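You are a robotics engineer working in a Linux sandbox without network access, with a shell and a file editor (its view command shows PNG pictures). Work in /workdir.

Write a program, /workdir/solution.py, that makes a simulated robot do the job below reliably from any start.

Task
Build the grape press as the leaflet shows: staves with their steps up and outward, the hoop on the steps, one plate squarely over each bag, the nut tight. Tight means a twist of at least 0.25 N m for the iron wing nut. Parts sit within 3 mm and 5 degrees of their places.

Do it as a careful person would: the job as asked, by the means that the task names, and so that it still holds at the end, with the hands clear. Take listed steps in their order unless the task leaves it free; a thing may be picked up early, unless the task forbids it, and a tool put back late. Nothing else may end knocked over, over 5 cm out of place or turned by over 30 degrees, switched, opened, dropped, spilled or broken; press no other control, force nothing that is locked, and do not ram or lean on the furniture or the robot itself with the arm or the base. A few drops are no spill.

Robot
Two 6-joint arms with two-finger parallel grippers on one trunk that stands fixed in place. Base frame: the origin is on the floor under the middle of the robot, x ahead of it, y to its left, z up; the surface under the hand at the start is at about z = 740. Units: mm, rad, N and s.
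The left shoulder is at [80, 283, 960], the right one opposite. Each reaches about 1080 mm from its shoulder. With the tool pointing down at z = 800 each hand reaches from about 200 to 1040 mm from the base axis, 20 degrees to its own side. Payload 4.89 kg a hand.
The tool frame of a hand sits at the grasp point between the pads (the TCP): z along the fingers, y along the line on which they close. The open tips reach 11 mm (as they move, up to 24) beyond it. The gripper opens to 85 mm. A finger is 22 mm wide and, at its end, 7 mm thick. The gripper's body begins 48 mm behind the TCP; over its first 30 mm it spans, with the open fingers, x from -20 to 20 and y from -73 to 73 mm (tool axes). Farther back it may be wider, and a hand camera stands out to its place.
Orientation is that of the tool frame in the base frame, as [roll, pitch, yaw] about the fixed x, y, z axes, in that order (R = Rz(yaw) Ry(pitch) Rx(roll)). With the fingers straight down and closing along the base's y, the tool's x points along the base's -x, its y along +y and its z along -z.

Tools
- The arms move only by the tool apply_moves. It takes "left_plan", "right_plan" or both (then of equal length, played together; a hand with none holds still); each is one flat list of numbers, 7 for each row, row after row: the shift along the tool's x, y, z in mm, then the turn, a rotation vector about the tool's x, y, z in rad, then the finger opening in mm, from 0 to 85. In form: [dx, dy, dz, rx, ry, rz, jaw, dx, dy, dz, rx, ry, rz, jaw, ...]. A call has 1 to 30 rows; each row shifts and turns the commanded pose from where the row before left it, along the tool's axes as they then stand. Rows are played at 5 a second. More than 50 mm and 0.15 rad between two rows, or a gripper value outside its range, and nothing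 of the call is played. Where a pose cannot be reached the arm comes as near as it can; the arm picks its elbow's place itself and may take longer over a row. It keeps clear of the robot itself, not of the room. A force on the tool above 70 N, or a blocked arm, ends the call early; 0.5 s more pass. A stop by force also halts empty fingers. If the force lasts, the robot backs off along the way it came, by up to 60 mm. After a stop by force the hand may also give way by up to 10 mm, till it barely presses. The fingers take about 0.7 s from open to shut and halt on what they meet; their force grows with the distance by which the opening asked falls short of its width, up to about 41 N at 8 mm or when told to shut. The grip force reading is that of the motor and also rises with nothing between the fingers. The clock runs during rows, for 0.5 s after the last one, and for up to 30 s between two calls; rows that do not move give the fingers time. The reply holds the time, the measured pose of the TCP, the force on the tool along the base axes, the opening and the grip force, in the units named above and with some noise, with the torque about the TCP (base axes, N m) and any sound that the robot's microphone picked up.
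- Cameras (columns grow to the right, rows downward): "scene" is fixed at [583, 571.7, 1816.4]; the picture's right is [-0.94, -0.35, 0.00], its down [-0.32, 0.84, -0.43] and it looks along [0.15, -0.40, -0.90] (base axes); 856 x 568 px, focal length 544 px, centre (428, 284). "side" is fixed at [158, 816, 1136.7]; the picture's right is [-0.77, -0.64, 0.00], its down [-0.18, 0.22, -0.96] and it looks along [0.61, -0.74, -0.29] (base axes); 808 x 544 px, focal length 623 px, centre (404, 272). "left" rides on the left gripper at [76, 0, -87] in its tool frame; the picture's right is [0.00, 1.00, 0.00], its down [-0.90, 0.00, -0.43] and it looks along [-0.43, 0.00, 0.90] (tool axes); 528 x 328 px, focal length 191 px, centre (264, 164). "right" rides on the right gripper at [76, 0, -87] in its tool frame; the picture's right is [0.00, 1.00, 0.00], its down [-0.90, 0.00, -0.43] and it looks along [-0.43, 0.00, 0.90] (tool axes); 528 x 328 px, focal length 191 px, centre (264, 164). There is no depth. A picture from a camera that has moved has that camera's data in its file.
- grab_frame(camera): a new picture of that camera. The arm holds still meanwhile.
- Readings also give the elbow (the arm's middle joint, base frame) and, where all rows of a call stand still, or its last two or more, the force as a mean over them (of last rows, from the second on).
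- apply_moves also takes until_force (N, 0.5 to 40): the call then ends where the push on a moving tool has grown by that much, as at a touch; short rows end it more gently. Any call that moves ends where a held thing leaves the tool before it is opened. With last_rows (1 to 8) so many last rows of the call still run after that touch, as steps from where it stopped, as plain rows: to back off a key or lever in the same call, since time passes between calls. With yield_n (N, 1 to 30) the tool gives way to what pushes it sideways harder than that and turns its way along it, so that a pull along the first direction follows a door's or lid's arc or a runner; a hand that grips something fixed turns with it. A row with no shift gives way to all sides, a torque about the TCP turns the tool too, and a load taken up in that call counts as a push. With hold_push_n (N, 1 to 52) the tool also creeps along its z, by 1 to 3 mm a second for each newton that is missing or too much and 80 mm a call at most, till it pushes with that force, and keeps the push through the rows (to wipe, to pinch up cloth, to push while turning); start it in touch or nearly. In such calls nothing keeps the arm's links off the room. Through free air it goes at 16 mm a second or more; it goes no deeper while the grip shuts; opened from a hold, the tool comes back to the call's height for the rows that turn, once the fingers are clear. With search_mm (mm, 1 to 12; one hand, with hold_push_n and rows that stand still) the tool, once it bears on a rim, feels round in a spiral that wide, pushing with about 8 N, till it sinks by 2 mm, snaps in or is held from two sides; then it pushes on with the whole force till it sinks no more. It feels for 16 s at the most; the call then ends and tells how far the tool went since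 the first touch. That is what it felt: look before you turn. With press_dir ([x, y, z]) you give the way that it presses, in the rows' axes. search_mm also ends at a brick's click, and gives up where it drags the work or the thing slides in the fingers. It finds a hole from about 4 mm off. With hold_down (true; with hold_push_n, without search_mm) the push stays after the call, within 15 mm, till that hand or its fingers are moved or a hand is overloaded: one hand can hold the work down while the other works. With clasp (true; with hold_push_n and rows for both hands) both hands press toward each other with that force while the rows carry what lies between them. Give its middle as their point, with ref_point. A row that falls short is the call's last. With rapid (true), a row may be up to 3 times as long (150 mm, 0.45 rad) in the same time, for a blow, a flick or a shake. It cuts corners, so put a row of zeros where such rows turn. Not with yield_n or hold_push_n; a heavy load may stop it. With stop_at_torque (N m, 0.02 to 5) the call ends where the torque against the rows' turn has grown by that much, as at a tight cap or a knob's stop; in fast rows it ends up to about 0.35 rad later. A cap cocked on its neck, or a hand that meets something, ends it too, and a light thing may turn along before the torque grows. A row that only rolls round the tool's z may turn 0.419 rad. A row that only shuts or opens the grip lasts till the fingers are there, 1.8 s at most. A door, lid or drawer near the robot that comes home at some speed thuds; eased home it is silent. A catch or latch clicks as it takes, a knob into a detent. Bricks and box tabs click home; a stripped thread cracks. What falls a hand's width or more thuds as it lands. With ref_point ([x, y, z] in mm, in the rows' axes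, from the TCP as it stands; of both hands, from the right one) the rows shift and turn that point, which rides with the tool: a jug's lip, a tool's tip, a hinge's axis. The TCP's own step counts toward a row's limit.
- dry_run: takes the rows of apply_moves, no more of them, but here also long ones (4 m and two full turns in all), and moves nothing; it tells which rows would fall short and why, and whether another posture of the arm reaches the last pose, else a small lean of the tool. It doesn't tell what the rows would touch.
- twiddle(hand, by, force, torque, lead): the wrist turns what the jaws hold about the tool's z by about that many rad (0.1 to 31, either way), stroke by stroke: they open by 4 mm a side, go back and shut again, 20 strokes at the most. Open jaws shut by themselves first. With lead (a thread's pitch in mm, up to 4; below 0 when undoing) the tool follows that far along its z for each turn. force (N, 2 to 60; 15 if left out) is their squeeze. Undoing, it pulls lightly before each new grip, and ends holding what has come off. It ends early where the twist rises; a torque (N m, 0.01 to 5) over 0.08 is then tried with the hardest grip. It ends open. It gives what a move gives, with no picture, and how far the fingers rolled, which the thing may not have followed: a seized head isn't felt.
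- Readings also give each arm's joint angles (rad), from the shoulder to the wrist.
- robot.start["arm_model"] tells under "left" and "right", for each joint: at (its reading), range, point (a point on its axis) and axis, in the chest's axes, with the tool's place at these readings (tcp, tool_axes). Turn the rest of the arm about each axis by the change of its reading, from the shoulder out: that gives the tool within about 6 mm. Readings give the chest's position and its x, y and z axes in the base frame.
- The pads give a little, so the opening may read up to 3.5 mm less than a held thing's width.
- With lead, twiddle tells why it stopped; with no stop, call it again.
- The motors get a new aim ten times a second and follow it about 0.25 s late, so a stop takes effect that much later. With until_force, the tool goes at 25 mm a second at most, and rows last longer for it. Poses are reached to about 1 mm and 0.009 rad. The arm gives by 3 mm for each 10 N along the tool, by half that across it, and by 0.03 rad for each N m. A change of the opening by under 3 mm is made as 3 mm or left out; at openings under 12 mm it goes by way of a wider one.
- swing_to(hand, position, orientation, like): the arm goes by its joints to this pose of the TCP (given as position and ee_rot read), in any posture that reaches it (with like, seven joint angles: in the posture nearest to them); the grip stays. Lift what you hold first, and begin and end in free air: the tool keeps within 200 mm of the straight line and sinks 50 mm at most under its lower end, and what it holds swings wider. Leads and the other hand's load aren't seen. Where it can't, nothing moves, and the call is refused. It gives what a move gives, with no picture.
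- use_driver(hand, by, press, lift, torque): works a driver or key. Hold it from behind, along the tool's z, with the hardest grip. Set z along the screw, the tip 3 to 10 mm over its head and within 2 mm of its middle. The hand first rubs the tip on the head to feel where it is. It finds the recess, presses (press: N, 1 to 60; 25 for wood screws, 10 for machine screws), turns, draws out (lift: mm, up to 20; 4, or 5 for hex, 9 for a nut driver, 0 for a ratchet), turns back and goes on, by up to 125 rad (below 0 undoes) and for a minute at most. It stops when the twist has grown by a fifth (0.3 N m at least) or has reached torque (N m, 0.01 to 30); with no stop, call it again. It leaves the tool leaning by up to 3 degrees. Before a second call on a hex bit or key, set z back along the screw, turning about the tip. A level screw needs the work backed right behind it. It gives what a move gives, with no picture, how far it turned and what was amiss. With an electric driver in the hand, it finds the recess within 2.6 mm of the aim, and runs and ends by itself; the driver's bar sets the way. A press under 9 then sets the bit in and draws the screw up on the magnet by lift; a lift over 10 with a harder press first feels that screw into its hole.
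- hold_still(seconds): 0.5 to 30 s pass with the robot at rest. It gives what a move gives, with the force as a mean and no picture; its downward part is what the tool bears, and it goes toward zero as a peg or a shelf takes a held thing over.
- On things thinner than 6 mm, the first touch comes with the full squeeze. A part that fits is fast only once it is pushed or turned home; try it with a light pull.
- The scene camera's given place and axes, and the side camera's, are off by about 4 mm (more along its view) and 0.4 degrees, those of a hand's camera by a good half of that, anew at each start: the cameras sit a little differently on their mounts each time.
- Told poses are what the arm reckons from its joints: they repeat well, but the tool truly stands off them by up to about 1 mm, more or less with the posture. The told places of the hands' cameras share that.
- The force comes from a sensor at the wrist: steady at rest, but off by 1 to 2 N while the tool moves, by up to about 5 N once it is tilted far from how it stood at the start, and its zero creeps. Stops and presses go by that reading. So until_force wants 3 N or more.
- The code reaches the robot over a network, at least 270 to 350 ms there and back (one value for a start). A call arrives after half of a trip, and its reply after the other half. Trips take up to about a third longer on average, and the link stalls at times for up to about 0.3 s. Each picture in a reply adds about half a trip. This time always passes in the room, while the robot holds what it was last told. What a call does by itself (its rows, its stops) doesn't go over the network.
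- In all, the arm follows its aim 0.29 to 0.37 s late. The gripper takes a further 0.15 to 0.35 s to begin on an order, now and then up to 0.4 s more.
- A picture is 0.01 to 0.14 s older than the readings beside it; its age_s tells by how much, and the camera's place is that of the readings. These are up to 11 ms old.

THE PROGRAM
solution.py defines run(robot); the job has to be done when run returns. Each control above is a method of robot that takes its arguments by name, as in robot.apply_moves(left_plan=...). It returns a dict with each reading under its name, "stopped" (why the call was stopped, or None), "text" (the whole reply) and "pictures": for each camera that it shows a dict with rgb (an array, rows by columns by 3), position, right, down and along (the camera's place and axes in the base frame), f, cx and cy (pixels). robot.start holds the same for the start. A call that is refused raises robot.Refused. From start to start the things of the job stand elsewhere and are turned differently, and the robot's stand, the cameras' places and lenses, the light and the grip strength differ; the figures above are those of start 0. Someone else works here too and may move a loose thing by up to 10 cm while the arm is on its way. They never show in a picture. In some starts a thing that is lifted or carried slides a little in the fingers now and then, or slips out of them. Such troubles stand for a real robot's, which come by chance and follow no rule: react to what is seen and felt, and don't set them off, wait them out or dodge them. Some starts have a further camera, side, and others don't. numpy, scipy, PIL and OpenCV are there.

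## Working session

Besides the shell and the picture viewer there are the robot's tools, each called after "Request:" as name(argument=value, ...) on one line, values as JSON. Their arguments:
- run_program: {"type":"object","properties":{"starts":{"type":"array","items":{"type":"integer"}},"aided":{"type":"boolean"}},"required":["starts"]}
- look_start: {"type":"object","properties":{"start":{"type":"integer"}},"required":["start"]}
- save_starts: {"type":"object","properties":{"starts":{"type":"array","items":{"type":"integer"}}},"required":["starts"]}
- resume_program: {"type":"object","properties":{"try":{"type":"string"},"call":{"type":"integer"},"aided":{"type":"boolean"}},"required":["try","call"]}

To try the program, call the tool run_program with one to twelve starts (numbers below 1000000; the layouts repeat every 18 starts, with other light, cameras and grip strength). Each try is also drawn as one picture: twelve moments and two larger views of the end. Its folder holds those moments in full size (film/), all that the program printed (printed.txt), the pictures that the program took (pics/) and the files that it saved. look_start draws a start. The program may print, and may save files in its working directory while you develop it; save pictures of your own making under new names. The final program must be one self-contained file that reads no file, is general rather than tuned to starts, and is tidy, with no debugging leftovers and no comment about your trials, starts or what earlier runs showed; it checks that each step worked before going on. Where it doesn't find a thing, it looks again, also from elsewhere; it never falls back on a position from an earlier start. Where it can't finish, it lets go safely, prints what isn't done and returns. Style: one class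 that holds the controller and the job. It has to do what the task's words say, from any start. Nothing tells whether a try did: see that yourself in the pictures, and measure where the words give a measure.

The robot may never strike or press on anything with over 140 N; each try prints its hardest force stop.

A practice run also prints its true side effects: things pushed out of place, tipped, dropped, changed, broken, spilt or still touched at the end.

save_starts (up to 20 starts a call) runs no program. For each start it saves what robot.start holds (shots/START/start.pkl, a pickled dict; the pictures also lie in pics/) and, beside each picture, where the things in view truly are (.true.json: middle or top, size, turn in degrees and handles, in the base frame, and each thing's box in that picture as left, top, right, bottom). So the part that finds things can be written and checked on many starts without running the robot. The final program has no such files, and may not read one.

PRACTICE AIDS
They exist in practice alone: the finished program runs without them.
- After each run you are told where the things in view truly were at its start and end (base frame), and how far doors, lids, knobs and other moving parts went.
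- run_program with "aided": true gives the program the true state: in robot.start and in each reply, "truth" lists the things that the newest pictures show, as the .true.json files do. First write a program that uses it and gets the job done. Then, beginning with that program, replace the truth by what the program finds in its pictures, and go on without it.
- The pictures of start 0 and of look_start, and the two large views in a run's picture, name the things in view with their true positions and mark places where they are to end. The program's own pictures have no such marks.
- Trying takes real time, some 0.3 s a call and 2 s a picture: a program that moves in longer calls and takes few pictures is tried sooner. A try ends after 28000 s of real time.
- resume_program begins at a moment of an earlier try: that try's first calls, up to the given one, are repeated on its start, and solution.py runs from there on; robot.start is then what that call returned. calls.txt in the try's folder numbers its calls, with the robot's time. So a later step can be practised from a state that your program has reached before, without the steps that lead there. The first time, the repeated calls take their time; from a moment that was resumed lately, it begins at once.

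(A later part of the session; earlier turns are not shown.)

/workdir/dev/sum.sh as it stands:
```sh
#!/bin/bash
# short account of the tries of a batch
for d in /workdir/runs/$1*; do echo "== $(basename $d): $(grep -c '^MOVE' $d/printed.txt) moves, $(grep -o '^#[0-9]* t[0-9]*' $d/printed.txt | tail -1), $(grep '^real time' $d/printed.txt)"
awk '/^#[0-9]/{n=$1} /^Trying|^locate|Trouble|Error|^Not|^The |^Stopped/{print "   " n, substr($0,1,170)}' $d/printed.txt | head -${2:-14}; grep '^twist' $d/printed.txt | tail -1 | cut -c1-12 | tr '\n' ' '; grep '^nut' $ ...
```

Request:
run_program(starts=[1,5,6,11,13,14,15,17], aided=true)

```text
start 1: the program ran to its end; ended at 1758 s after 667 calls; force stops 0; side effects: none; picture: runs/029_start1/film.png
truly, at the start (base frame, mm): stave middle [765.0, 281.0, 796.0], turned 158.0 degrees; stave middle [808.0, 264.0, 796.0], turned 158.0 degrees; stave middle [851.0, 246.0, 796.0], turned 158.0 degrees; stave middle [893.0, 229.0, 796.0], turned 158.0 degrees; stave middle [936.0, 212.0, 796.0], turned 158.0 degrees; stave middle [979.0, 195.0, 796.0], turned 158.0 degrees; stave middle [642.0, -48.0, 796.0], turned -179.0 degrees; stave middle [688.0, -47.0, 796.0], turned -179.0 degrees; stave middle [734.0, -46.0, 796.0], turned -179.0 degrees; stave middle [780.0, -45.0, 796.0], turned -179.0 degrees; stave middle [826.0, -44.0, 796.0], turned -179.0 degrees; stave middle [872.0, -43.0, 796.0], turned -179.0 degrees; iron hoop middle [851.0, 476.0, 748.0], turned -111.0 degrees; grape bag middle [668.0, 212.0, 765.0], turned -82.0 degrees; half plate middle [771.0, -223.0, 759.0], turned -89.0 degrees; grape bag middle [641.0, -194.0, 765.0], turned -92.0 degrees
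truly, at the end (base frame, mm): stave middle [854.0, 153.0, 835.0], turned 45.0 degrees; stave middle [874.0, 120.0, 835.0], turned 15.0 degrees; stave middle [819.0, 172.0, 835.0], turned 75.0 degrees; stave middle [873.0, 80.0, 835.0], turned -15.0 degrees; stave middle [727.0, 80.0, 835.0], turned -164.0 degrees; stave middle [726.0, 120.0, 835.0], turned 166.0 degrees; stave middle [746.0, 46.0, 835.0], turned -135.0 degrees; stave middle [746.0, 154.0, 835.0], turned 135.0 degrees; stave middle [780.0, 26.0, 835.0], turned -105.0 degrees; stave middle [854.0, 46.0, 835.0], turned -45.0 degrees; stave middle [820.0, 26.0, 835.0], turned -75.0 degrees; stave middle [781.0, 173.0, 835.0], turned 105.0 degrees; iron hoop middle [800.0, 98.0, 872.0], turned -90.0 degrees; grape bag middle [842.0, 99.0, 810.0], turned -93.0 degrees; half plate middle [834.0, 100.0, 854.0], turned -90.0 degrees; grape bag middle [760.0, 100.0, 810.0], turned 90.0 degrees

start 5: the program ran to its end; ended at 1070 s after 418 calls; force stops 0; side effects: none; picture: runs/029_start5/film.png
truly, at the start (base frame, mm): stave middle [497.0, 153.0, 796.0], turned -180.0 degrees; stave middle [543.0, 153.0, 796.0], turned -180.0 degrees; stave middle [589.0, 153.0, 796.0], turned -180.0 degrees; stave middle [635.0, 153.0, 796.0], turned -180.0 degrees; stave middle [681.0, 154.0, 796.0], turned -180.0 degrees; stave middle [727.0, 154.0, 796.0], turned -180.0 degrees; stave middle [518.0, -167.0, 796.0], turned -168.0 degrees; stave middle [563.0, -158.0, 796.0], turned -168.0 degrees; stave middle [608.0, -148.0, 796.0], turned -168.0 degrees; stave middle [653.0, -138.0, 796.0], turned -168.0 degrees; stave middle [698.0, -128.0, 796.0], turned -168.0 degrees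; stave middle [742.0, -118.0, 796.0], turned -168.0 degrees; iron hoop middle [702.0, 343.0, 748.0], turned 1.0 degrees; grape bag middle [840.0, 34.0, 765.0], turned 60.0 degrees; half plate middle [605.0, -316.0, 759.0], turned -91.0 degrees; grape bag middle [522.0, -306.0, 765.0], turned -79.0 degrees
truly, at the end (base frame, mm): stave middle [631.0, 73.0, 835.0], turned 105.0 degrees; stave middle [576.0, -20.0, 835.0], turned -166.0 degrees; stave middle [577.0, 19.0, 835.0], turned 165.0 degrees; stave middle [670.0, 73.0, 835.0], turned 75.0 degrees; stave middle [704.0, 54.0, 835.0], turned 45.0 degrees; stave middle [724.0, 20.0, 835.0], turned 15.0 degrees; stave middle [631.0, -74.0, 835.0], turned -105.0 degrees; stave middle [596.0, -54.0, 835.0], turned -135.0 degrees; stave middle [596.0, 54.0, 835.0], turned 135.0 degrees; stave middle [670.0, -74.0, 835.0], turned -75.0 degrees; stave middle [704.0, -54.0, 835.0], turned -45.0 degrees; stave middle [724.0, -20.0, 835.0], turned -15.0 degrees; iron hoop middle [650.0, 0.0, 871.0], turned -90.0 degrees; grape bag middle [690.0, 0.0, 810.0], turned -90.0 degrees; half plate middle [616.0, 0.0, 854.0], turned 90.0 degrees; grape bag middle [609.0, 0.0, 810.0], turned 90.0 degrees

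start 6: the program ran to its end; ended at 701 s after 236 calls; force stops 1, the hardest at 70 N; side effects: press bag0 is still touched; picture: runs/029_start6/film.png
truly, at the start (base frame, mm): stave middle [608.0, 226.0, 796.0], turned 179.0 degrees; stave middle [654.0, 226.0, 796.0], turned 179.0 degrees; stave middle [700.0, 225.0, 796.0], turned 179.0 degrees; stave middle [746.0, 224.0, 796.0], turned 179.0 degrees; stave middle [792.0, 223.0, 796.0], turned 179.0 degrees; stave middle [838.0, 222.0, 796.0], turned 179.0 degrees; stave middle [576.0, -143.0, 796.0], turned 176.0 degrees; stave middle [622.0, -145.0, 796.0], turned 176.0 degrees; stave middle [668.0, -148.0, 796.0], turned 176.0 degrees; stave middle [714.0, -151.0, 796.0], turned 176.0 degrees; stave middle [760.0, -154.0, 796.0], turned 176.0 degrees; stave middle [805.0, -157.0, 796.0], turned 176.0 degrees; iron hoop middle [712.0, 458.0, 748.0], turned -152.0 degrees; grape bag middle [527.0, 362.0, 765.0], turned -75.0 degrees; half plate middle [565.0, -300.0, 759.0], turned 37.0 degrees; grape bag middle [800.0, -44.0, 765.0], turned 144.0 degrees
truly, at the end (base frame, mm): stave middle [608.0, 227.0, 796.0], turned 179.0 degrees; stave middle [654.0, 226.0, 796.0], turned 179.0 degrees; stave middle [695.0, 225.0, 796.0], turned 179.0 degrees; stave middle [752.0, 224.0, 796.0], turned 179.0 degrees; stave middle [792.0, 224.0, 796.0], turned 179.0 degrees; stave middle [838.0, 223.0, 796.0], turned 179.0 degrees; stave middle [576.0, -143.0, 796.0], turned 176.0 degrees; stave middle [622.0, -145.0, 796.0], turned 176.0 degrees; stave middle [668.0, -148.0, 796.0], turned 176.0 degrees; stave middle [714.0, -151.0, 796.0], turned 176.0 degrees; stave middle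 [760.0, -154.0, 796.0], turned 176.0 degrees; stave middle [805.0, -157.0, 796.0], turned 176.0 degrees; iron hoop middle [712.0, 458.0, 748.0], turned -152.0 degrees; grape bag middle [623.0, 368.0, 762.0], turned -6.0 degrees; half plate middle [565.0, -300.0, 759.0], turned 37.0 degrees; grape bag middle [800.0, -44.0, 765.0], turned 144.0 degrees

start 11: the program ran to its end; ended at 2352 s after 841 calls; force stops 0; side effects: none; picture: runs/029_start11/film.png
truly, at the start (base frame, mm): stave middle [670.0, 111.0, 796.0], turned 179.0 degrees; stave middle [716.0, 111.0, 796.0], turned 179.0 degrees; stave middle [762.0, 110.0, 796.0], turned 179.0 degrees; stave middle [808.0, 109.0, 796.0], turned 179.0 degrees; stave middle [854.0, 108.0, 796.0], turned 179.0 degrees; stave middle [900.0, 107.0, 796.0], turned 179.0 degrees; stave middle [694.0, -252.0, 796.0], turned -177.0 degrees; stave middle [739.0, -249.0, 796.0], turned -177.0 degrees; stave middle [785.0, -247.0, 796.0], turned -177.0 degrees; stave middle [831.0, -244.0, 796.0], turned -177.0 degrees; stave middle [877.0, -242.0, 796.0], turned -177.0 degrees; stave middle [923.0, -239.0, 796.0], turned -177.0 degrees; iron hoop middle [814.0, 320.0, 748.0], turned -92.0 degrees; grape bag middle [671.0, 274.0, 765.0], turned -88.0 degrees; half plate middle [1026.0, -440.0, 759.0], turned -97.0 degrees; grape bag middle [686.0, -391.0, 765.0], turned -61.0 degrees
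truly, at the end (base frame, mm): stave middle [781.0, 24.0, 835.0], turned 105.0 degrees; stave middle [746.0, -104.0, 835.0], turned -135.0 degrees; stave middle [820.0, 23.0, 835.0], turned 75.0 degrees; stave middle [854.0, 4.0, 835.0], turned 45.0 degrees; stave middle [873.0, -31.0, 835.0], turned 16.0 degrees; stave middle [726.0, -31.0, 835.0], turned 165.0 degrees; stave middle [780.0, -124.0, 835.0], turned -105.0 degrees; stave middle [820.0, -124.0, 835.0], turned -75.0 degrees; stave middle [746.0, 3.0, 835.0], turned 135.0 degrees; stave middle [727.0, -70.0, 835.0], turned -165.0 degrees; stave middle [873.0, -69.0, 835.0], turned -16.0 degrees; stave middle [854.0, -104.0, 835.0], turned -45.0 degrees; iron hoop middle [801.0, -50.0, 872.0], turned -89.0 degrees; grape bag middle [841.0, -50.0, 810.0], turned -90.0 degrees; half plate middle [766.0, -49.0, 854.0], turned 90.0 degrees; grape bag middle [760.0, -50.0, 810.0], turned 90.0 degrees

start 13: the program ran to its end; ended at 1607 s after 591 calls; force stops 0; side effects: none; picture: runs/029_start13/film.png
truly, at the start (base frame, mm): stave middle [524.0, 225.0, 796.0], turned 166.0 degrees; stave middle [569.0, 214.0, 796.0], turned 166.0 degrees; stave middle [614.0, 203.0, 796.0], turned 166.0 degrees; stave middle [658.0, 192.0, 796.0], turned 166.0 degrees; stave middle [703.0, 181.0, 796.0], turned 166.0 degrees; stave middle [748.0, 171.0, 796.0], turned 166.0 degrees; stave middle [510.0, -108.0, 796.0], turned -175.0 degrees; stave middle [555.0, -104.0, 796.0], turned -175.0 degrees; stave middle [601.0, -100.0, 796.0], turned -175.0 degrees; stave middle [647.0, -96.0, 796.0], turned -175.0 degrees; stave middle [693.0, -92.0, 796.0], turned -175.0 degrees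; stave middle [739.0, -88.0, 796.0], turned -175.0 degrees; iron hoop middle [662.0, 411.0, 748.0], turned 109.0 degrees; grape bag middle [495.0, 355.0, 765.0], turned 89.0 degrees; half plate middle [615.0, -268.0, 759.0], turned -89.0 degrees; grape bag middle [519.0, -335.0, 765.0], turned -106.0 degrees
truly, at the end (base frame, mm): stave middle [630.0, 124.0, 835.0], turned 105.0 degrees; stave middle [576.0, 30.0, 835.0], turned -165.0 degrees; stave middle [576.0, 70.0, 835.0], turned 165.0 degrees; stave middle [724.0, 69.0, 835.0], turned 15.0 degrees; stave middle [704.0, 104.0, 835.0], turned 45.0 degrees; stave middle [670.0, 123.0, 835.0], turned 75.0 degrees; stave middle [630.0, -24.0, 835.0], turned -105.0 degrees; stave middle [597.0, -4.0, 835.0], turned -135.0 degrees; stave middle [596.0, 104.0, 835.0], turned 135.0 degrees; stave middle [669.0, -24.0, 835.0], turned -75.0 degrees; stave middle [704.0, -4.0, 835.0], turned -45.0 degrees; stave middle [724.0, 30.0, 835.0], turned -15.0 degrees; iron hoop middle [650.0, 50.0, 871.0], turned 90.0 degrees; grape bag middle [610.0, 50.0, 810.0], turned 90.0 degrees; half plate middle [617.0, 50.0, 854.0], turned 90.0 degrees; grape bag middle [690.0, 50.0, 810.0], turned -90.0 degrees

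start 14: the program ran to its end; ended at 1787 s after 654 calls; force stops 0; side effects: none; picture: runs/029_start14/film.png
truly, at the start (base frame, mm): stave middle [591.0, 260.0, 796.0], turned 167.0 degrees; stave middle [636.0, 249.0, 796.0], turned 167.0 degrees; stave middle [681.0, 239.0, 796.0], turned 167.0 degrees; stave middle [726.0, 228.0, 796.0], turned 167.0 degrees; stave middle [770.0, 217.0, 796.0], turned 167.0 degrees; stave middle [815.0, 207.0, 796.0], turned 167.0 degrees; stave middle [550.0, -87.0, 796.0], turned -174.0 degrees; stave middle [596.0, -83.0, 796.0], turned -174.0 degrees; stave middle [642.0, -78.0, 796.0], turned -174.0 degrees; stave middle [687.0, -73.0, 796.0], turned -174.0 degrees; stave middle [733.0, -68.0, 796.0], turned -174.0 degrees; stave middle [779.0, -63.0, 796.0], turned -174.0 degrees; iron hoop middle [788.0, 430.0, 748.0], turned -94.0 degrees; grape bag middle [603.0, 496.0, 765.0], turned 89.0 degrees; half plate middle [694.0, -209.0, 759.0], turned -107.0 degrees; grape bag middle [587.0, -238.0, 765.0], turned 76.0 degrees
truly, at the end (base frame, mm): stave middle [681.0, 173.0, 835.0], turned 105.0 degrees; stave middle [626.0, 80.0, 835.0], turned -165.0 degrees; stave middle [626.0, 119.0, 835.0], turned 165.0 degrees; stave middle [774.0, 119.0, 835.0], turned 15.0 degrees; stave middle [754.0, 154.0, 835.0], turned 45.0 degrees; stave middle [720.0, 173.0, 835.0], turned 75.0 degrees; stave middle [681.0, 26.0, 835.0], turned -105.0 degrees; stave middle [646.0, 46.0, 835.0], turned -136.0 degrees; stave middle [646.0, 154.0, 835.0], turned 135.0 degrees; stave middle [720.0, 26.0, 835.0], turned -76.0 degrees; stave middle [754.0, 46.0, 835.0], turned -45.0 degrees; stave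 middle [774.0, 80.0, 835.0], turned -15.0 degrees; iron hoop middle [700.0, 100.0, 871.0], turned -90.0 degrees; grape bag middle [740.0, 100.0, 810.0], turned -90.0 degrees; half plate middle [734.0, 99.0, 854.0], turned -90.0 degrees; grape bag middle [660.0, 99.0, 810.0], turned 90.0 degrees

start 15: the program ran to its end; ended at 1477 s after 581 calls; force stops 0; side effects: none; picture: runs/029_start15/film.png
truly, at the start (base frame, mm): stave middle [667.0, 285.0, 796.0], turned 161.0 degrees; stave middle [711.0, 270.0, 796.0], turned 161.0 degrees; stave middle [754.0, 254.0, 796.0], turned 161.0 degrees; stave middle [798.0, 239.0, 796.0], turned 161.0 degrees; stave middle [841.0, 224.0, 796.0], turned 161.0 degrees; stave middle [884.0, 208.0, 796.0], turned 161.0 degrees; stave middle [568.0, -74.0, 796.0], turned 164.0 degrees; stave middle [612.0, -87.0, 796.0], turned 164.0 degrees; stave middle [657.0, -99.0, 796.0], turned 164.0 degrees; stave middle [701.0, -112.0, 796.0], turned 164.0 degrees; stave middle [745.0, -124.0, 796.0], turned 164.0 degrees; stave middle [789.0, -137.0, 796.0], turned 164.0 degrees; iron hoop middle [754.0, 518.0, 748.0], turned 165.0 degrees; grape bag middle [554.0, 417.0, 765.0], turned -99.0 degrees; half plate middle [751.0, -471.0, 759.0], turned -180.0 degrees; grape bag middle [593.0, -276.0, 765.0], turned 118.0 degrees
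truly, at the end (base frame, mm): stave middle [720.0, 124.0, 835.0], turned 75.0 degrees; stave middle [629.0, 31.0, 835.0], turned -165.0 degrees; stave middle [629.0, 69.0, 835.0], turned 165.0 degrees; stave middle [776.0, 70.0, 835.0], turned 15.0 degrees; stave middle [753.0, 104.0, 835.0], turned 46.0 degrees; stave middle [681.0, 122.0, 835.0], turned 106.0 degrees; stave middle [681.0, -24.0, 835.0], turned -105.0 degrees; stave middle [647.0, -3.0, 835.0], turned -136.0 degrees; stave middle [648.0, 102.0, 835.0], turned 135.0 degrees; stave middle [720.0, -24.0, 835.0], turned -75.0 degrees; stave middle [756.0, -5.0, 835.0], turned -45.0 degrees; stave middle [776.0, 30.0, 835.0], turned -15.0 degrees; iron hoop middle [705.0, 49.0, 872.0], turned 89.0 degrees; grape bag middle [740.0, 50.0, 810.0], turned -90.0 degrees; half plate middle [734.0, 50.0, 854.0], turned -90.0 degrees; grape bag middle [660.0, 50.0, 810.0], turned 90.0 degrees

start 17: the program ran to its end; ended at 2249 s after 806 calls; force stops 0; side effects: none; picture: runs/029_start17/film.png
truly, at the start (base frame, mm): stave middle [551.0, 227.0, 796.0], turned 180.0 degrees; stave middle [597.0, 226.0, 796.0], turned 180.0 degrees; stave middle [643.0, 226.0, 796.0], turned 180.0 degrees; stave middle [689.0, 226.0, 796.0], turned 180.0 degrees; stave middle [735.0, 225.0, 796.0], turned 180.0 degrees; stave middle [781.0, 225.0, 796.0], turned 180.0 degrees; stave middle [568.0, -118.0, 796.0], turned 175.0 degrees; stave middle [614.0, -122.0, 796.0], turned 175.0 degrees; stave middle [660.0, -126.0, 796.0], turned 175.0 degrees; stave middle [706.0, -131.0, 796.0], turned 175.0 degrees; stave middle [752.0, -135.0, 796.0], turned 175.0 degrees; stave middle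 [797.0, -139.0, 796.0], turned 175.0 degrees; iron hoop middle [727.0, 418.0, 748.0], turned -11.0 degrees; grape bag middle [539.0, 432.0, 765.0], turned 62.0 degrees; half plate middle [701.0, -263.0, 759.0], turned -94.0 degrees; grape bag middle [541.0, -254.0, 765.0], turned -91.0 degrees
truly, at the end (base frame, mm): stave middle [680.0, 124.0, 835.0], turned 105.0 degrees; stave middle [626.0, 30.0, 835.0], turned -165.0 degrees; stave middle [626.0, 70.0, 835.0], turned 166.0 degrees; stave middle [720.0, 124.0, 835.0], turned 75.0 degrees; stave middle [754.0, 103.0, 835.0], turned 45.0 degrees; stave middle [774.0, 69.0, 835.0], turned 16.0 degrees; stave middle [680.0, -24.0, 835.0], turned -105.0 degrees; stave middle [646.0, -4.0, 835.0], turned -135.0 degrees; stave middle [646.0, 104.0, 835.0], turned 134.0 degrees; stave middle [720.0, -24.0, 835.0], turned -75.0 degrees; stave middle [754.0, -4.0, 835.0], turned -45.0 degrees; stave middle [774.0, 30.0, 835.0], turned -15.0 degrees; iron hoop middle [700.0, 49.0, 871.0], turned -90.0 degrees; grape bag middle [1053.0, -215.0, 762.0], turned -68.0 degrees; half plate middle [734.0, 49.0, 854.0], turned -90.0 degrees; grape bag middle [740.0, 49.0, 810.0], turned -90.0 degrees
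```

```bash
cd /workdir; dev/sum.sh 029 45
```

```text
== 029_start1: 30 moves, #667 t1758, real time 2673 cpu 243
   #58 locate bag 0.83 [842.34  99.49 809.59] [0. 0. 1.] [ 1.   -0.04  0.  ] spot [841.96  99.14 800.3 ] hover -8.4
   #69 The dev drop bag 36/48 at [-66. -29. 187.]
   #69 Trying again, as the bag slipped out of the fingers.
   #80 locate bag 0.78 [765.81  59.78 823.32] [0.37 0.16 0.91] [-0.93  0.11  0.36] spot [735.27  71.13 814.3 ] hover -107.7
   #140 The dev drop stave 16/40 at [ 29. 132. 209.]
   #140 Trying again, as the stave slipped out of the fingers.
   #151 locate stave 0.88 [777.47 269.44 776.2 ] [-0.48 -0.88 -0.  ] [ 0.88 -0.48 -0.  ] spot [829.6  232.87 777.3 ] hover -84.8
   #218 Trying again, as the stave slipped out of the fingers.
   #228 locate stave 0.96 [765.87 281.29 795.7 ] [0. 0. 1.] [-0.93  0.37  0.  ] spot [766.38 281.05 777.3 ] hover -17.1
   #412 The dev drop stave 9/29 at [ 28. 100. 231.]
   #412 Trying again, as the stave slipped out of the fingers.
   #422 locate stave 0.9 [805.6  262.73 776.2 ] [-0.47  0.88  0.  ] [-0.88 -0.47  0.  ] spot [829.13 200.06 813.3 ] hover -0.8
   #491 The dev drop hoop 1/29 at [ 51. 376.  59.]
   #491 Trying again, as the hoop slipped out of the fingers.
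   #501 locate hoop 0.9 [852.23 478.47 748.  ] [0. 0. 1.] [-0.94  0.35  0.  ] spot [851.86 476.56 755.3 ] hover -0.8
   #576 Trying again, as the plate does not go into its place.
   #590 locate plate 0.91 [ 881.33 -182.06  758.75] [0. 0. 1.] [-0.99  0.15  0.  ] spot [ 880.82 -179.51  755.3 ] hover -0.8
   #641 The dev drop nut 6/22 at [ -25. -349.   86.]
   #641 Trying again, as the nut slipped out of the fingers.
   #651 locate nut 0.95 [ 773.66 -253.04  754.85] [0. 0. 1.] [ 0.1 -1.   0. ] spot [ 775.63 -248.97  755.3 ] hover -0.8
   #666 The press is built and the nut is tight.
== 029_start11: 34 moves, #841 t2352, real time 3354 cpu 398
   #110 The dev drop stave 7/33 at [ 108. -191.  175.]
   #110 Trying again, as the stave slipped out of the fingers.
   #121 locate stave 0.93 [ 910.31 -241.91  812.  ] [0. 0. 1.] [-1.   -0.07  0.  ] spot [ 908.47 -241.42  777.3 ] hover -0.8
   #157 The dev drop stave 14/36 at [ 16. 137. 175.]
   #157 Trying again, as the stave slipped out of the fingers.
   #168 locate stave 0.87 [763.08  71.68 756.66] [-1.    0.02  0.01] [ 0.02  0.91 -0.42] spot [816.7   86.55 777.3 ] hover -53.8
   #194 locate stave 0.85 [755.76  70.56 754.2 ] [-1.    0.01 -0.  ] [ 0.01  1.   -0.  ] spot [685.8   50.97 755.3 ] hover -56.4
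   #220 locate stave 0.88 [686.38  70.58 754.2 ] [-1. -0.  0.] [-0.  1.  0.] spot [685.76  70.56 755.3 ] hover -0.8
   #246 locate stave 0.95 [682.9   53.09 754.2 ] [-0.98 -0.2   0.  ] [-0.2   0.98  0.  ] spot [681.2   51.26 755.3 ] hover -0.8
   #315 The dev drop stave 8/29 at [-38. 160. 190.]
   #315 Trying again, as the stave slipped out of the fingers.
   #326 locate stave 0.93 [756.71 101.67 801.43] [-0.12 -0.21  0.97] [-0.99  0.05 -0.11] spot [762.11 110.14 777.3 ] hover -13.7
   #432 The dev drop stave 5/29 at [  20. -197.  164.]
   #432 Trying again, as the stave slipped out of the fingers.
   #442 locate stave 0.95 [ 806.8  -322.27  754.02] [ 0.13 -0.95 -0.29] [-0.04  0.29 -0.96] spot [ 820.46 -247.2   777.3 ] hover -1.6
   #492 The dev drop stave 1/30 at [ 99. 160.  95.]
   #492 Trying again, as the stave slipped out of the fingers.
   #502 locate stave 0.9 [890.06  40.99 756.81] [ 0.07 -0.93 -0.37] [-0.03  0.37 -0.93] spot [899.   109.32 777.3 ] hover -58.8
   #557 locate stave 0.94 [741.96 206.45 747.  ] [0.89 0.46 0.  ] [-0.  0.  1.] spot [720.2  209.68 755.3 ] hover -0.8
   #663 Trying again, as the plate slipped out of the fingers.
   #673 locate plate 0.88 [1027.16 -440.21  758.75] [0. 0. 1.] [ 0.99 -0.11  0.  ] spot [1026.26 -439.66  755.3 ] hover -0.8
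   #692 Trying again, as the plate slipped out of the fingers.
   #702 locate plate 0.91 [ 898.28 -404.05  758.75] [0. 0. 1.] [0.94 0.34 0.  ] spot [ 900.38 -389.86  755.3 ] hover -0.8
   #724 Trying again, as the block slipped out of the fingers.
   #732 locate block 0.93 [1000.53  -78.    753.  ] [0. 0. 1.] [ 1.   -0.03  0.  ] spot [999.4  -77.44 755.3 ] hover -0.8
   #758 The dev drop nut 15/24 at [  69. -117.  200.]
   #758 Trying again, as the nut slipped out of the fingers.
   #768 locate nut 0.38 [ 779.09 -120.23  754.85] [0. 0. 1.] [0.52 0.85 0.  ] spot [ 869.57 -167.46  755.3 ] hover -145.8
   #788 locate nut 0.0 [1275.93 -622.12  755.98] [ 0.93  0.36 -0.  ] [-0.09  0.24  0.97] spot [1275.93 -622.12  755.3 ] hover -0.8
   #796 locate nut 0.39 [ 771.4  -108.33  755.98] [0.87 0.49 0.  ] [-0.13  0.22  0.97] spot [ 869.57 -167.46  755.3 ] hover -145.7
   #824 locate nut 0.91 [ 979.7  -364.05  754.85] [0. 0. 1.] [-0.64  0.77  0.  ] spot [ 979.43 -364.04  755.3 ] hover -0.8
   #840 The press is built and the nut is tight.
== 029_start13: 28 moves, #591 t1607, real time 2426 cpu 219
   #77 The dev drop stave 14/38 at [  87. -109.  153.]
   #77 Trying again, as the stave slipped out of the fingers.
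   #87 locate stave 0.9 [806.23 -19.86 747.  ] [0.82 0.58 0.  ] [-0.  0.  1.] spot [737.66 -58.91 777.3 ] hover -14.3
   #193 The dev drop stave 7/27 at [  -2. -143.  160.]
   #193 Trying again, as the stave slipped out of the fingers.
   #203 locate stave 0.82 [ 611.91 -150.97  747.  ] [-1.   0.1  0. ] [-0. -0. -1.] spot [649.09 -93.27 777.3 ] hover -12.3
   #226 locate stave 0.86 [ 684.   -170.29  747.  ] [-1.   0.1 -0. ] [ 0.  0. -1.] spot [ 689.18 -171.67  755.3 ] hover -0.8
   #384 The dev drop stave 6/18 at [-40. 149. 150.]
   #384 Trying again, as the stave slipped out of the fingers.
   #394 locate stave 0.92 [631.82 281.18 747.  ] [-0.6  0.8  0. ] [-0. -0.  1.] spot [611.18 199.13 777.3 ] hover -0.8
   #460 Trying again, as the hoop slipped out of the fingers.
   #470 locate hoop 0.98 [664.25 406.59 748.  ] [0. 0. 1.] [0.95 0.32 0.  ] spot [662.82 410.85 755.3 ] hover -0.8
   #531 The dev drop plate 15/41 at [  13. -197.  151.]
   #531 Trying again, as the plate slipped out of the fingers.
   #541 locate plate 0.91 [ 674.02 -175.42  758.75] [0. 0. 1.] [-0.41  0.91  0.  ] spot [ 663.47 -146.42  755.3 ] hover -0.8
   #590 The press is built and the nut is tight.
== 029_start14: 32 moves, #654 t1787, real time 2601 cpu 276
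   #57 The dev drop bag 1/29 at [-113. -336.   62.]
   #57 Trying again, as the bag slipped out of the fingers.
   #67 locate bag 0.83 [ 583.11 -239.17  765.  ] [0. 0. 1.] [-0.97  0.25  0.  ] spot [ 587.04 -235.96  755.3 ] hover -0.8
   #112 The dev drop stave 3/40 at [ 27. 128. 158.]
   #112 Trying again, as the stave slipped out of the fingers.
   #123 locate stave 0.79 [699.11 226.35 801.79] [-0.6  -0.06  0.8 ] [-0.78  0.31 -0.55] spot [727.12 228.12 777.3 ] hover -41.4
   #176 The dev drop stave 11/33 at [  36. -159.  186.]
   #176 Trying again, as the stave slipped out of the fingers.
   #186 locate stave 0.9 [737.18 -58.92 812.  ] [0. 0. 1.] [-0.95 -0.3   0.  ] spot [736.15 -59.37 777.3 ] hover -0.8
   #256 The dev drop stave 4/29 at [116. 106. 140.]
   #256 Trying again, as the stave slipped out of the fingers.
   #266 locate stave 0.76 [771.62 217.37 769.  ] [-0.98  0.22  0.  ] [-0.  0. -1.] spot [815.83 205.89 777.3 ] hover -0.8
   #292 Trying again, as the stave is not where it was.
   #301 locate stave 0.94 [640.72 420.12 747.  ] [-0.81 -0.59  0.  ] [ 0. -0. -1.] spot [641.11 419.76 755.3 ] hover -0.8
   #393 The dev drop stave 7/30 at [ -57. -177.  221.]
   #393 Trying again, as the stave slipped out of the fingers.
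   #403 locate stave 0.87 [585.59 -64.04 769.  ] [-0.93  0.36 -0.  ] [-0. -0. -1.] spot [643.13 -76.66 777.3 ] hover -0.8
   #497 The dev drop hoop 8/26 at [ 87. 184. 176.]
   #497 Trying again, as the hoop slipped out of the fingers.
   #507 locate hoop 0.82 [795.25 283.26 763.18] [0.04 0.14 0.99] [-1.   -0.01  0.05] spot [786.81 283.75 755.3 ] hover -1.2
   #551 The dev drop plate 9/25 at [  62. -244.  113.]
   #551 Trying again, as the plate slipped out of the fingers.
   #561 locate plate 0.77 [ 743.1  -155.46  767.93] [ 0.02 -0.21  0.98] [ 0.82 -0.56 -0.13] spot [ 761.74 -144.09  755.3 ] hover -0.6
   #628 The dev drop nut 6/25 at [ -10. -433.   82.]
   #628 Trying again, as the nut slipped out of the fingers.
   #638 locate nut 0.96 [ 677.16 -350.59  754.85] [0. 0. 1.] [-1.    0.09  0.  ] spot [ 690.19 -332.75  755.3 ] hover -0.8
   #653 The press is built and the nut is tight.
== 029_start15: 28 moves, #581 t1477, real time 2216 cpu 200
   #32 Trying again, as the bag is not where it was.
   #40 locate bag 0.83 [572.17 367.93 765.  ] [0. 0. 1.] [ 0.99 -0.13  0.  ] spot [553.73 417.78 755.3 ] hover -0.8
   #105 The dev drop stave 8/36 at [ 97. 188. 230.]
   #105 Trying again, as the stave slipped out of the fingers.
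   #115 locate stave 0.85 [796.74 240.4  795.5 ] [0. 0. 1.] [-0.94  0.34  0.  ] spot [797.37 239.5  777.3 ] hover -17.3
   #151 The dev drop stave 8/37 at [  45. -174.  190.]
   #151 Trying again, as the stave slipped out of the fingers.
   #161 locate stave 0.93 [ 745.73 -123.75  795.36] [0. 0. 1.] [-0.96  0.28  0.  ] spot [ 745.72 -122.86  777.3 ] hover -17.4
   #215 The dev drop stave 10/31 at [   4. -151.  157.]
   #215 Trying again, as the stave slipped out of the fingers.
   #225 locate stave 0.94 [ 705.67 -101.67  812.  ] [0. 0. 1.] [-1.    0.03  0.  ] spot [704.53 -99.53 777.3 ] hover -0.8
   #295 The dev drop stave 1/22 at [184. 159.  95.]
   #295 Trying again, as the stave slipped out of the fingers.
   #305 locate stave 0.96 [883.73 209.7  795.13] [0. 0. 1.] [-0.94  0.34  0.  ] spot [884.72 209.82 777.3 ] hover -17.7
   #459 Trying again, as the plate slipped out of the fingers.
   #469 locate plate 0.9 [ 844.11 -269.42  758.75] [0. 0. 1.] [-0.79  0.61  0.  ] spot [ 845.98 -268.12  755.3 ] hover -0.8
   #495 The dev drop block 17/24 at [ 12.  -4. 272.]
   #495 Trying again, as the block slipped out of the fingers.
   #506 locate block 0.91 [770.17  51.   904.69] [ 1.    0.01 -0.02] [ 0.02 -0.93  0.38] spot [712.38  47.7  870.  ] hover -28.6
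   #529 locate block 0.94 [889.16 -10.68 753.  ] [0. 0. 1.] [-0.64  0.77  0.  ] spot [880.69 -28.71 755.3 ] hover -0.8
   #555 The dev drop nut 11/22 at [  46. -171.  164.]
   #555 Trying again, as the nut slipped out of the fingers.
   #565 locate nut 0.91 [ 748.32 -124.96  776.85] [0. 0. 1.] [-0.05 -1.    0.  ] spot [ 747.09 -119.7   777.3 ] hover -0.8
   #580 The press is built and the nut is tight.
== 029_start17: 31 moves, #806 t2248, real time 3184 cpu 368
   #39 The dev drop bag 28/40 at [ 30.  -9. 220.]
   #39 Trying again, as the bag slipped out of the fingers.
   #53 locate bag 0.85 [748.99  43.47 822.68] [-0.21  0.01  0.98] [ 0.68 -0.72  0.15] spot [730.13  41.39 800.3 ] hover -3.5
   #78 Trying again, as the bag slipped out of the fingers.
   #88 locate bag 0.82 [566.26 444.71 761.54] [-0.97  0.23  0.03] [-0.01  0.09 -1.  ] spot [605.48 338.35 755.3 ] hover -1.2
   #116 locate bag 0.8 [566.55 444.61 761.25] [-0.97  0.23  0.01] [ 0.01  0.09 -1.  ] spot [566.48 444.85 755.3 ] hover -1.3
   #141 locate bag 0.81 [875.83  23.36 761.54] [-0.05  1.    0.03] [ 0.09  0.03 -1.  ] spot [919.87  30.05 755.3 ] hover -1.1
   #166 locate bag 0.75 [ 976.05 -185.78  761.82] [-0.99  0.09  0.05] [-0.06 -0.08 -0.99] spot [ 999.87 -249.95  755.3 ] hover -1.1
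   #174 Trying again, as the bag slipped out of the fingers.
   #184 locate bag 0.82 [ 973.16 -217.46  761.48] [-0.99  0.11  0.01] [-0.02 -0.1  -1.  ] spot [ 973.56 -190.11  755.3 ] hover -1.0
   #208 locate bag 0.82 [ 986.03 -203.45  760.92] [0.94 0.35 0.03] [ 0.05 -0.07 -1.  ] spot [ 999.87 -249.95  755.3 ] hover -1.7
   #221 locate bag 0.81 [ 999.35 -215.95  761.09] [0.93 0.37 0.01] [ 0.04 -0.07 -1.  ] spot [1000.18 -217.6   755.3 ] hover -1.4
   #234 locate bag 0.82 [1017.15 -215.67  761.42] [-0.93 -0.37  0.01] [ 0.03 -0.09 -1.  ] spot [1019.35 -215.95  755.3 ] hover -1.0
   #243 locate bag 0.83 [1034.78 -215.2   762.06] [-0.93 -0.37  0.06] [-0.02 -0.11 -0.99] spot [1037.15 -215.67  755.3 ] hover -1.0
   #250 locate bag 0.74 [1052.83 -214.74  763.05] [-0.94 -0.33  0.12] [-0.07 -0.15 -0.99] spot [1054.78 -215.2   755.3 ] hover -0.7
   #250 The dev skip bag no grip [ 353. -265.   23.] [-0.94 -0.33  0.12]
   #278 The dev drop stave 15/39 at [ 83. 145. 178.]
   #278 Trying again, as the stave slipped out of the fingers.
   #289 locate stave 0.93 [822.3  132.13 754.2 ] [ 0.49 -0.87 -0.  ] [-0.87 -0.49  0.  ] spot [782.43 195.24 777.3 ] hover -0.8
   #334 Trying again, as the stave slipped out of the fingers.
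   #344 locate stave 0.95 [835.57 121.23 790.  ] [0. 0. 1.] [ 0.36 -0.93  0.  ] spot [826.89 111.52 755.3 ] hover -0.8
   #484 The dev drop stave 4/18 at [ -85. -156.  101.]
   #484 Trying again, as the stave slipped out of the fingers.
   #494 locate stave 0.9 [ 616.23 -109.91  812.  ] [0. 0. 1.] [-1.   -0.02  0.  ] spot [ 615.29 -105.49  777.3 ] hover -0.8
   #529 The dev drop stave 4/25 at [ -39. -177.  140.]
   #529 Trying again, as the stave slipped out of the fingers.
   #539 locate stave 0.94 [ 617.99 -122.89  769.  ] [-1.    0.09  0.  ] [-0. -0. -1.] spot [ 660.79 -126.61  777.3 ] hover -0.8
   #590 The dev drop stave 2/16 at [-105.  164.   97.]
   #590 Trying again, as the stave slipped out of the fingers.
   #600 locate stave 0.96 [588.67 296.71 766.09] [-0.25  0.94 -0.24] [-0.97 -0.24  0.05] spot [594.46 213.76 777.3 ] hover -1.2
   #736 locate plate 0.44 [668.54  46.17 818.14] [0. 0. 1.] [-1.    0.09  0.  ] spot [668.74  49.72 800.3 ] hover -126.4
   #763 locate plate 0.53 [672.61  50.37 780.75] [ 0. -0. -1.] [-1.    0.09 -0.  ] spot [677.41  67.99 800.3 ] hover -139.8
   #763 Trying again, as no grip takes the plate.
   #774 locate plate 0.9 [669.37  52.96 817.53] [0. 0. 1.] [-1.   0.1  0. ] spot [672.61  50.37 800.3 ] hover -127.0
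   #774 Trying again, as no grip takes the plate.
   #785 locate plate 0.93 [668.84  52.67 817.03] [0. 0. 1.] [-1.    0.09  0.  ] spot [669.37  52.96 800.3 ] hover -127.5
   #785 Trying again, as no grip takes the plate.
   #795 locate plate 0.87 [669.23  52.64 818.17] [0. 0. 1.] [-1.   0.1  0. ] spot [668.84  52.67 800.3 ] hover -126.4
   #795 Trying again, as no grip takes the plate.
   #805 locate plate 0.85 [669.05  52.98 818.35] [0. 0. 1.] [-1.   0.1  0. ] spot [669.23  52.64 800.3 ] hover -126.2
   #805 The dev skip plate no grip [-31.   3.  78.] [0. 0. 1.]
== 029_start5: 22 moves, #418 t1069, real time 1643 cpu 112
   #32 Trying again, as the bag is not where it was.
   #41 locate bag 0.87 [838.8  -52.18 765.  ] [0. 0. 1.] [-0.91  0.41  0.  ] spot [839.02  32.94 755.3 ] hover -0.8
   #377 The dev drop nut 17/23 at [ 14. -36. 233.]
   #377 Trying again, as the nut slipped out of the fingers.
   #388 locate nut 0.75 [663.83 -33.48 899.32] [0. 0. 1.] [0.03 1.   0.  ] spot [664.4  -35.88 870.  ] hover -14.8
   #417 The press is built and the nut is tight.
== 029_start6: 9 moves, #236 t700, real time 989 cpu 105
   #39 The dev drop bag 20/30 at [ 46.  75. 204.]
   #39 Trying again, as the bag slipped out of the fingers.
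   #50 locate bag 0.59 [776.18 156.73 762.73] [-0.67 -0.74  0.1 ] [-0.25  0.09 -0.96] spot [695.74 125.5  814.3 ] hover -5.3
   #73 locate bag 0.63 [510.11 374.57 761.26] [ 0.69 -0.72  0.08] [ 0.12  0.   -0.99] spot [524.7  362.46 755.3 ] hover -1.9
   #96 locate bag 0.67 [479.93 425.15 761.35] [-0.98 -0.2   0.02] [ 0.   -0.08 -1.  ] spot [524.7  362.46 755.3 ] hover -1.2
   #121 locate bag 0.66 [558.78 340.19 760.88] [-0.74 -0.67  0.02] [ 0.05 -0.08 -1.  ] spot [524.7  362.46 755.3 ] hover -1.8
   #149 locate bag 0.62 [547.32 424.42 761.41] [ 0.62 -0.78  0.05] [ 0.1   0.02 -0.99] spot [524.7  362.46 755.3 ] hover -1.5
   #174 locate bag 0.61 [ 998.18 -102.2   760.08] [-0.72  0.69  0.09] [-0.14 -0.02 -0.99] spot [ 930.06 -129.89  755.3 ] hover -3.3
   #197 locate bag 0.64 [484.83 405.03 761.53] [0.92 0.39 0.06] [ 0.02  0.11 -0.99] spot [524.7  362.46 755.3 ] hover -1.5
   #220 locate bag 0.64 [603.33 357.09 760.64] [-0.36  0.93  0.03] [-0.12 -0.02 -0.99] spot [524.7  362.46 755.3 ] hover -2.2
   #236 Trying again, as the arm was stopped: stopped in row 11 (left hand): the force on the tool passed its limit at 70 N (the readings are from after the stop); the commanded 
   #236 Trying again, as there is no clear way for the arm.
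   #236 Trying again, as there is no clear way for the arm.
   #236 Trying again, as there is no clear way for the arm.
   #236 Trying again, as there is no clear way for the arm.
   #236 Trying again, as there is no clear way for the arm.
   #236 Trying again, as there is no clear way for the arm.
   #236 Trying again, as there is no clear way for the arm.
   #236 Trying again, as there is no clear way for the arm.
   #236 Trying again, as there is no clear way for the arm.
   #236 Stopped, as the work makes no headway. Not done: placing 2 x bag, placing 12 x stave, placing 1 x hoop, placing 2 x plate, placing 1 x block, placing 1 x nut, tightening 
```

```bash
cd /workdir; awk '/^#39 /,/^#125 /' runs/029_start6/printed.txt | grep -v "grab_frame" | cut -c1-230 | head -120; grep -n "bag" src/a_shapes.py src/d_grips.py
```

```text
#39 t112 l n1 [695.6 154.4 959.7] F [1.7, -1.3, 1.2] w 0.0 16.6   left_mean force: [1.72, -1.38, 1.28] | right_mean force: [-0.88, -0.17, 0.12]
The dev drop bag 20/30 at [ 46.  75. 204.]
Trying again, as the bag slipped out of the fingers.
#40 t114 l n1 [695.6 154.4 959.7] F [1.5, -1.1, 1.1] w 52.4 0.1   left_mean force: [1.7, -1.4, 1.27] | right_mean force: [-0.9, -0.14, 0.11]
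#41 t116 l n5 [695.6 183.8 999.9] F [2.0, -2.3, 0.6] w 52.4 0.1   
==== LOCATE bag after call 41
#42 t124 l n30 [767.9 143.6 955.3] F [1.6, 0.1, -0.1] w 85.2 0.1   
#43 t126 l n8 [773.6 134.  947.2] F [1.4, 0.4, -0.3] w 85.2 0.0   
#45 t131 l n17 [686.8 204.  947.4] F [1.6, -0.8, -0.1] w 85.2 0.0   
#47 t136 l n14 [623.1 155.7 946.7] F [0.8, 0.0, -0.1] w 85.2 0.1   
#49 t141 l n21 [ 705.9   29.7 1004.6] F [0.2, 0.7, -1.6] w 85.2 0.0   
   guess [0.6  0.72] [776.5 157.  762.4] [-0.67 -0.74  0.07] [-0.23  0.12 -0.97]
   guess [0.59 0.72] [776.6 157.1 762.2] [-0.68 -0.73  0.05] [-0.22  0.13 -0.97]
   guess [0.59 0.72] [776.9 157.1 762. ] [-0.68 -0.73  0.03] [-0.21  0.15 -0.97]
   flips 60 60 59 50 50 49 49 49 49 48
locate bag 0.59 [776.18 156.73 762.73] [-0.67 -0.74  0.1 ] [-0.25  0.09 -0.96] spot [695.74 125.5  814.3 ] hover -5.3
==== STEP bag after call 50
MOVE bag left [802.77 171.61 798.73] [557.44 329.72 779.71] w 50 grip [22.64  0.   25.  ] [ 1. -0.  0.] cam [ 0.  1. -0.] cost 4.86 32 False
#51 t155 l n11 [792.6 150.4 827.4] F [0.9, 0.0, -0.5] w 65.2 0.2   
confirm bag 0.57 [0.61 0.01]
#53 t157 l n2 [789.6 151.3 819.8] F [1.3, 0.5, -0.8] w 65.2 0.0   
#54 t160 l n4 [779.9 154.7 779.3] F [1.4, 0.5, -0.7] w 65.2 0.0 {'until_force': 8}  
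#55 t162 l n1 [780.1 154.8 779.5] F [1.2, 0.6, -0.8] w 51.6 20.9   left_mean force: [1.39, 0.7, -0.58] | right_mean force: [-0.46, 0.38, -0.16]
#56 t164 l n6 [780.5 154.8 811.3] F [1.4, 0.5, -3.0] w 51.6 20.6   
#57 t166 l n4 [780.  155.1 851.9] F [1.2, 0.4, -2.9] w 51.6 20.2   
#58 t170 l n7 [765.9 159.8 937.2] F [1.8, 0.5, -3.2] w 51.6 20.6   
#59 t175 l n19 [534.4 353.5 915.5] F [1.7, 0.7, -4.1] w 51.6 20.6   
#60 t177 l n8 [533.7 352.9 814.4] F [1.7, 1.4, -3.2] w 51.6 20.7   
#61 t180 l n4 [533.8 353.3 781.6] F [0.8, 0.7, -0.5] w 51.6 21.0 {'until_force': 5} stopped in row 4 (left hand): the force on the tool changed by as much as was asked; the commanded pose now lies on the row's line, as far along a
#62 t182 l n1 [533.7 353.4 781.7] F [1.3, 0.9, -2.0] w 58.8 0.0   left_mean force: [1.28, 0.91, -1.83] | right_mean force: [-0.9, 0.33, 0.32]
#63 t184 l n5 [559.8 327.8 815.7] F [1.0, 1.0, -2.6] w 58.8 0.0   
confirm bag 0.22 [1.62 0.01]
==== LOCATE bag after call 64
#65 t186 l n4 [559.7 327.9 846. ] F [1.2, 0.2, -2.9] w 84.8 0.0   
#66 t193 l n28 [520.4 441.5 887.6] F [1.5, -1.1, -0.1] w 84.8 0.1   
#68 t198 l n17 [473.6 358.9 901. ] F [0.9, 0.6, -0.7] w 84.8 0.1   
#70 t203 l n17 [528.9 284.1 888.5] F [0.0, 1.1, -1.3] w 84.8 0.0   
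#72 t207 l n14 [596.  328.2 887.3] F [1.0, 0.5, -0.9] w 84.8 0.1   
   guess [0.63 0.77] [510.1 374.6 761.2] [ 0.69 -0.72  0.1 ] [ 0.13 -0.01 -0.99]
   guess [0.63 0.76] [510.1 374.8 761. ] [ 0.68 -0.72  0.12] [ 0.15 -0.02 -0.99]
   guess [0.62 0.76] [510.  374.6 761.2] [ 0.69 -0.72  0.11] [ 0.14 -0.02 -0.99]
   flips 64 63 62 47 47 46 46 45 45 44
locate bag 0.63 [510.11 374.57 761.26] [ 0.69 -0.72  0.08] [ 0.12  0.   -0.99] spot [524.7  362.46 755.3 ] hover -1.9
==== STEP bag after call 73
MOVE bag left [488.15 392.54 798.93] [494.02 329.27 783.73] w 50 grip [21.23  9.68 25.  ] [ 0.87 -0.5   0.  ] cam [ 0.5   0.87 -0.  ] cost 4.62 32 False
#74 t221 l n30 [546.5 384.1 839. ] F [2.3, -0.6, 0.2] w 64.8 0.0   
#75 t226 l n18 [527.4 398.8 825.6] F [2.2, -1.0, -0.1] w 64.8 0.0   
confirm bag 0.58 [2.81 0.06]
#77 t228 l n2 [528.  392.4 819.7] F [2.2, 0.1, 0.1] w 64.8 0.1   
#78 t231 l n4 [516.5 379.4 780.8] F [1.8, -0.4, 0.5] w 64.8 0.1 {'until_force': 8}  
#79 t233 l n1 [516.4 379.5 780.8] F [2.3, -0.2, 0.6] w 50.4 20.8   left_mean force: [2.18, -0.38, 0.62] | right_mean force: [-0.6, 0.53, 0.21]
#80 t235 l n6 [516.  379.5 813. ] F [2.3, -0.7, -1.9] w 50.4 20.6   
#81 t239 l n3 [516.6 380.4 843. ] F [2.3, -1.0, -2.1] w 50.4 20.6   
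#82 t244 l n21 [514.4 345.4 937.8] F [-1.0, 0.3, -4.8] w 50.4 20.8   
#83 t246 l n8 [515.1 344.9 837.6] F [-1.1, 0.1, -3.1] w 50.4 21.1   
#84 t249 l n4 [514.4 345.6 805.8] F [-0.5, 0.8, -1.2] w 50.4 20.9 {'until_force': 5} stopped in row 3 (left hand): the force on the tool changed by as much as was asked; the commanded pose now lies on the row's line, as far along 
#85 t251 l n1 [514.4 345.6 805.8] F [-0.9, 0.2, -2.4] w 59.5 0.1   left_mean force: [-0.91, 0.42, -2.3] | right_mean force: [-0.69, 0.54, 0.16]
#86 t253 l n5 [490.1 307.3 827.2] F [-0.7, 1.0, -2.8] w 59.5 0.0   
confirm bag 0.08 [0.95 0.02]
==== LOCATE bag after call 87
#88 t257 l n8 [490.8 307.4 966.7] F [-0.9, 0.5, -3.1] w 85.2 0.0   
#89 t262 l n21 [594.2 400.3 888.3] F [1.7, -0.5, -0.5] w 85.2 0.1   
#91 t266 l n14 [525.2 441.3 887.9] F [1.3, -1.2, 0.4] w 85.2 0.1   
#93 t271 l n17 [473.3 362.  901.3] F [1.3, 0.1, -0.9] w 85.2 0.0   
#95 t276 l n17 [524.9 283.3 887.7] F [0.2, 0.9, -0.6] w 85.2 0.0   
   guess [0.68 0.81] [480.1 425.2 761.5] [0.98 0.2  0.  ] [ 0.02 -0.08 -1.  ]
   guess [0.68 0.81] [480.1 425.3 761.4] [0.98 0.2  0.  ] [ 0.02 -0.08 -1.  ]
   guess [0.67 0.79] [480.  425.2 761.4] [0.98 0.2  0.  ] [ 0.02 -0.08 -1.  ]
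   flips 68 64 64 47 47 47 46 44 44 44
locate bag 0.67 [479.93 425.15 761.35] [-0.98 -0.2   0.02] [ 0.   -0.08 -1.  ] spot [524.7  362.46 755.3 ] hover -1.2
==== STEP bag after call 96
MOVE bag left [504.38 433.55 800.8 ] [490.47 335.65 773.95] w 50 grip [ 24.31 -38.69  25.  ] [ 0.71  0.71 -0.  ] cam [-0.71  0.71 -0.  ] cost 4.3 32 False
#97 t286 l n4 [556.7 315.8 902.8] F [0.4, -0.3, -1.3] w 65.2 0.0   
#98 t290 l n15 [464.9 501.8 836.1] F [2.6, -2.9, 1.2] w 65.2 0.0   
#99 t291 l n4 [464.8 502.1 806.2] F [1.8, -2.5, 2.3] w 65.2 0.1   
confirm bag 0.74 [0.49 0.01]
#101 t294 l n2 [465.6 495.7 800.8] F [1.9, -2.3, 2.0] w 65.2 0.0   
#102 t296 l n4 [471.8 464.3 773.8] F [1.8, -1.9, 1.9] w 65.2 0.0 {'until_force': 8}  
#103 t299 l n1 [471.8 464.4 773.8] F [2.0, -1.5, 2.1] w 49.9 20.5   left_mean force: [1.96, -1.64, 2.13] | right_mean force: [-1.23, 0.07, -0.4]
#104 t301 l n6 [471.7 464.2 805.2] F [2.0, -2.2, -0.7] w 49.9 20.4   
#105 t308 l n7 [472.  463.9 905.5] F [2.2, -2.5, -0.6] w 49.9 20.5   
#106 t314 l n28 [516.5 330.8 990.6] F [-0.4, 0.4, -4.1] w 49.9 21.0   
#107 t317 l n9 [516.3 331.  850.8] F [-0.8, 0.5, -2.9] w 49.9 20.9   
#108 t320 l n4 [517.1 331.3 817.4] F [-0.4, -0.4, -2.3] w 49.9 20.5 {'until_force': 5} stopped in row 4 (left hand): the force on the tool changed by as much as was asked; the commanded pose now lies on the row's line, as far alon
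#109 t321 l n1 [517.  331.4 817.5] F [-0.9, 0.1, -1.9] w 59.5 0.2   left_mean force: [-0.88, 0.06, -2.19] | right_mean force: [-1.23, 0.24, -0.54]
#110 t323 l n5 [489.2 296.9 841.5] F [-0.5, 0.6, -1.9] w 59.5 0.1   
confirm bag 0.1 [1.46 0.01]
==== LOCATE bag after call 111
#112 t327 l n6 [475.  300.9 926.4] F [-0.6, 0.3, -2.9] w 85.2 0.1   
#113 t329 l n5 [489.7 296.4 981.4] F [-1.0, 0.2, -2.6] w 85.2 0.1   
#114 t335 l n25 [534.3 440.5 888.7] F [1.4, -1.2, 0.3] w 85.2 0.0   
#116 t340 l n17 [474.6 368.3 900.9] F [0.6, -0.1, -0.3] w 85.2 0.1   
#118 t345 l n17 [515.  284.  887.5] F [0.4, 0.7, -0.9] w 85.2 0.1   
#120 t350 l n17 [602.5 352.9 887.5] F [1.6, -0.4, -0.9] w 85.2 0.0   
   guess [0.64 0.77] [559.3 339.8 760.9] [-0.74 -0.67  0.07] [ 0.02 -0.12 -0.99]
   guess [0.63 0.76] [558.6 340.6 760.7] [-0.73 -0.67  0.08] [-0.   -0.11 -0.99]
   guess [0.63 0.76] [559.5 339.2 760.8] [-0.73 -0.66  0.15] [-0.04 -0.19 -0.98]
   flips 67 64 64 46 46 46 46 46 45 45
locate bag 0.66 [558.78 340.19 760.88] [-0.74 -0.67  0.02] [ 0.05 -0.08 -1.  ] spot [524.7  362.46 755.3 ] hover -1.8
==== STEP bag after call 121
MOVE bag right [575.39 360.33 800.17] [480.61 372.43 783.73] w 50 grip [21.23  9.68 25.  ] [ 0.87 -0.5   0.  ] cam [-0.5  -0.87  0.  ] cost 4.86 32 False
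#122 t363 l n28 [ 429.8  479.9 1110.8] F [1.6, 0.0, 0.2] w 85.2 0.0   
#123 t365 r n4 [ 460.2 -447.7 1124.7] F [-1.3, -0.3, -0.9] w 65.2 0.1   
#124 t372 r n30 [576.7 319.4 823.2] F [-0.9, 1.7, 0.2] w 65.2 0.0   
#125 t373 r n1 [576.7 319.4 823.2] F [-0.7, 1.6, 0.5] w 65.2 0.0   left_mean force: [1.15, -0.01, -0.29] | right_mean force: [-0.83, 1.74, 0.08]
src/a_shapes.py:1:"""Builds the grape press: bags, staves, hoop, half plates, block and wing nut.
src/a_shapes.py:199:    if kind == "bag":
src/d_grips.py:16:    "bag": Record(count=2, cuts=(8, 42), yaws=circle(48), merit=1.27, sag=12),
src/d_grips.py:21:ORDER = ("bag", "stave", "hoop", "plate", "block", "nut")
src/d_grips.py:126:    if kind == "bag":
src/d_grips.py:170:        "bag": [(43, "x", box([39.7], (-12, 0, 12), (14, 25, 36))),
src/d_grips.py:190:    if kind in ("bag", "plate"):
src/d_grips.py:191:        return [[frame((0, 0, FLOOR if kind == "bag" else plate_rest), (0, 0, yaw))]
```

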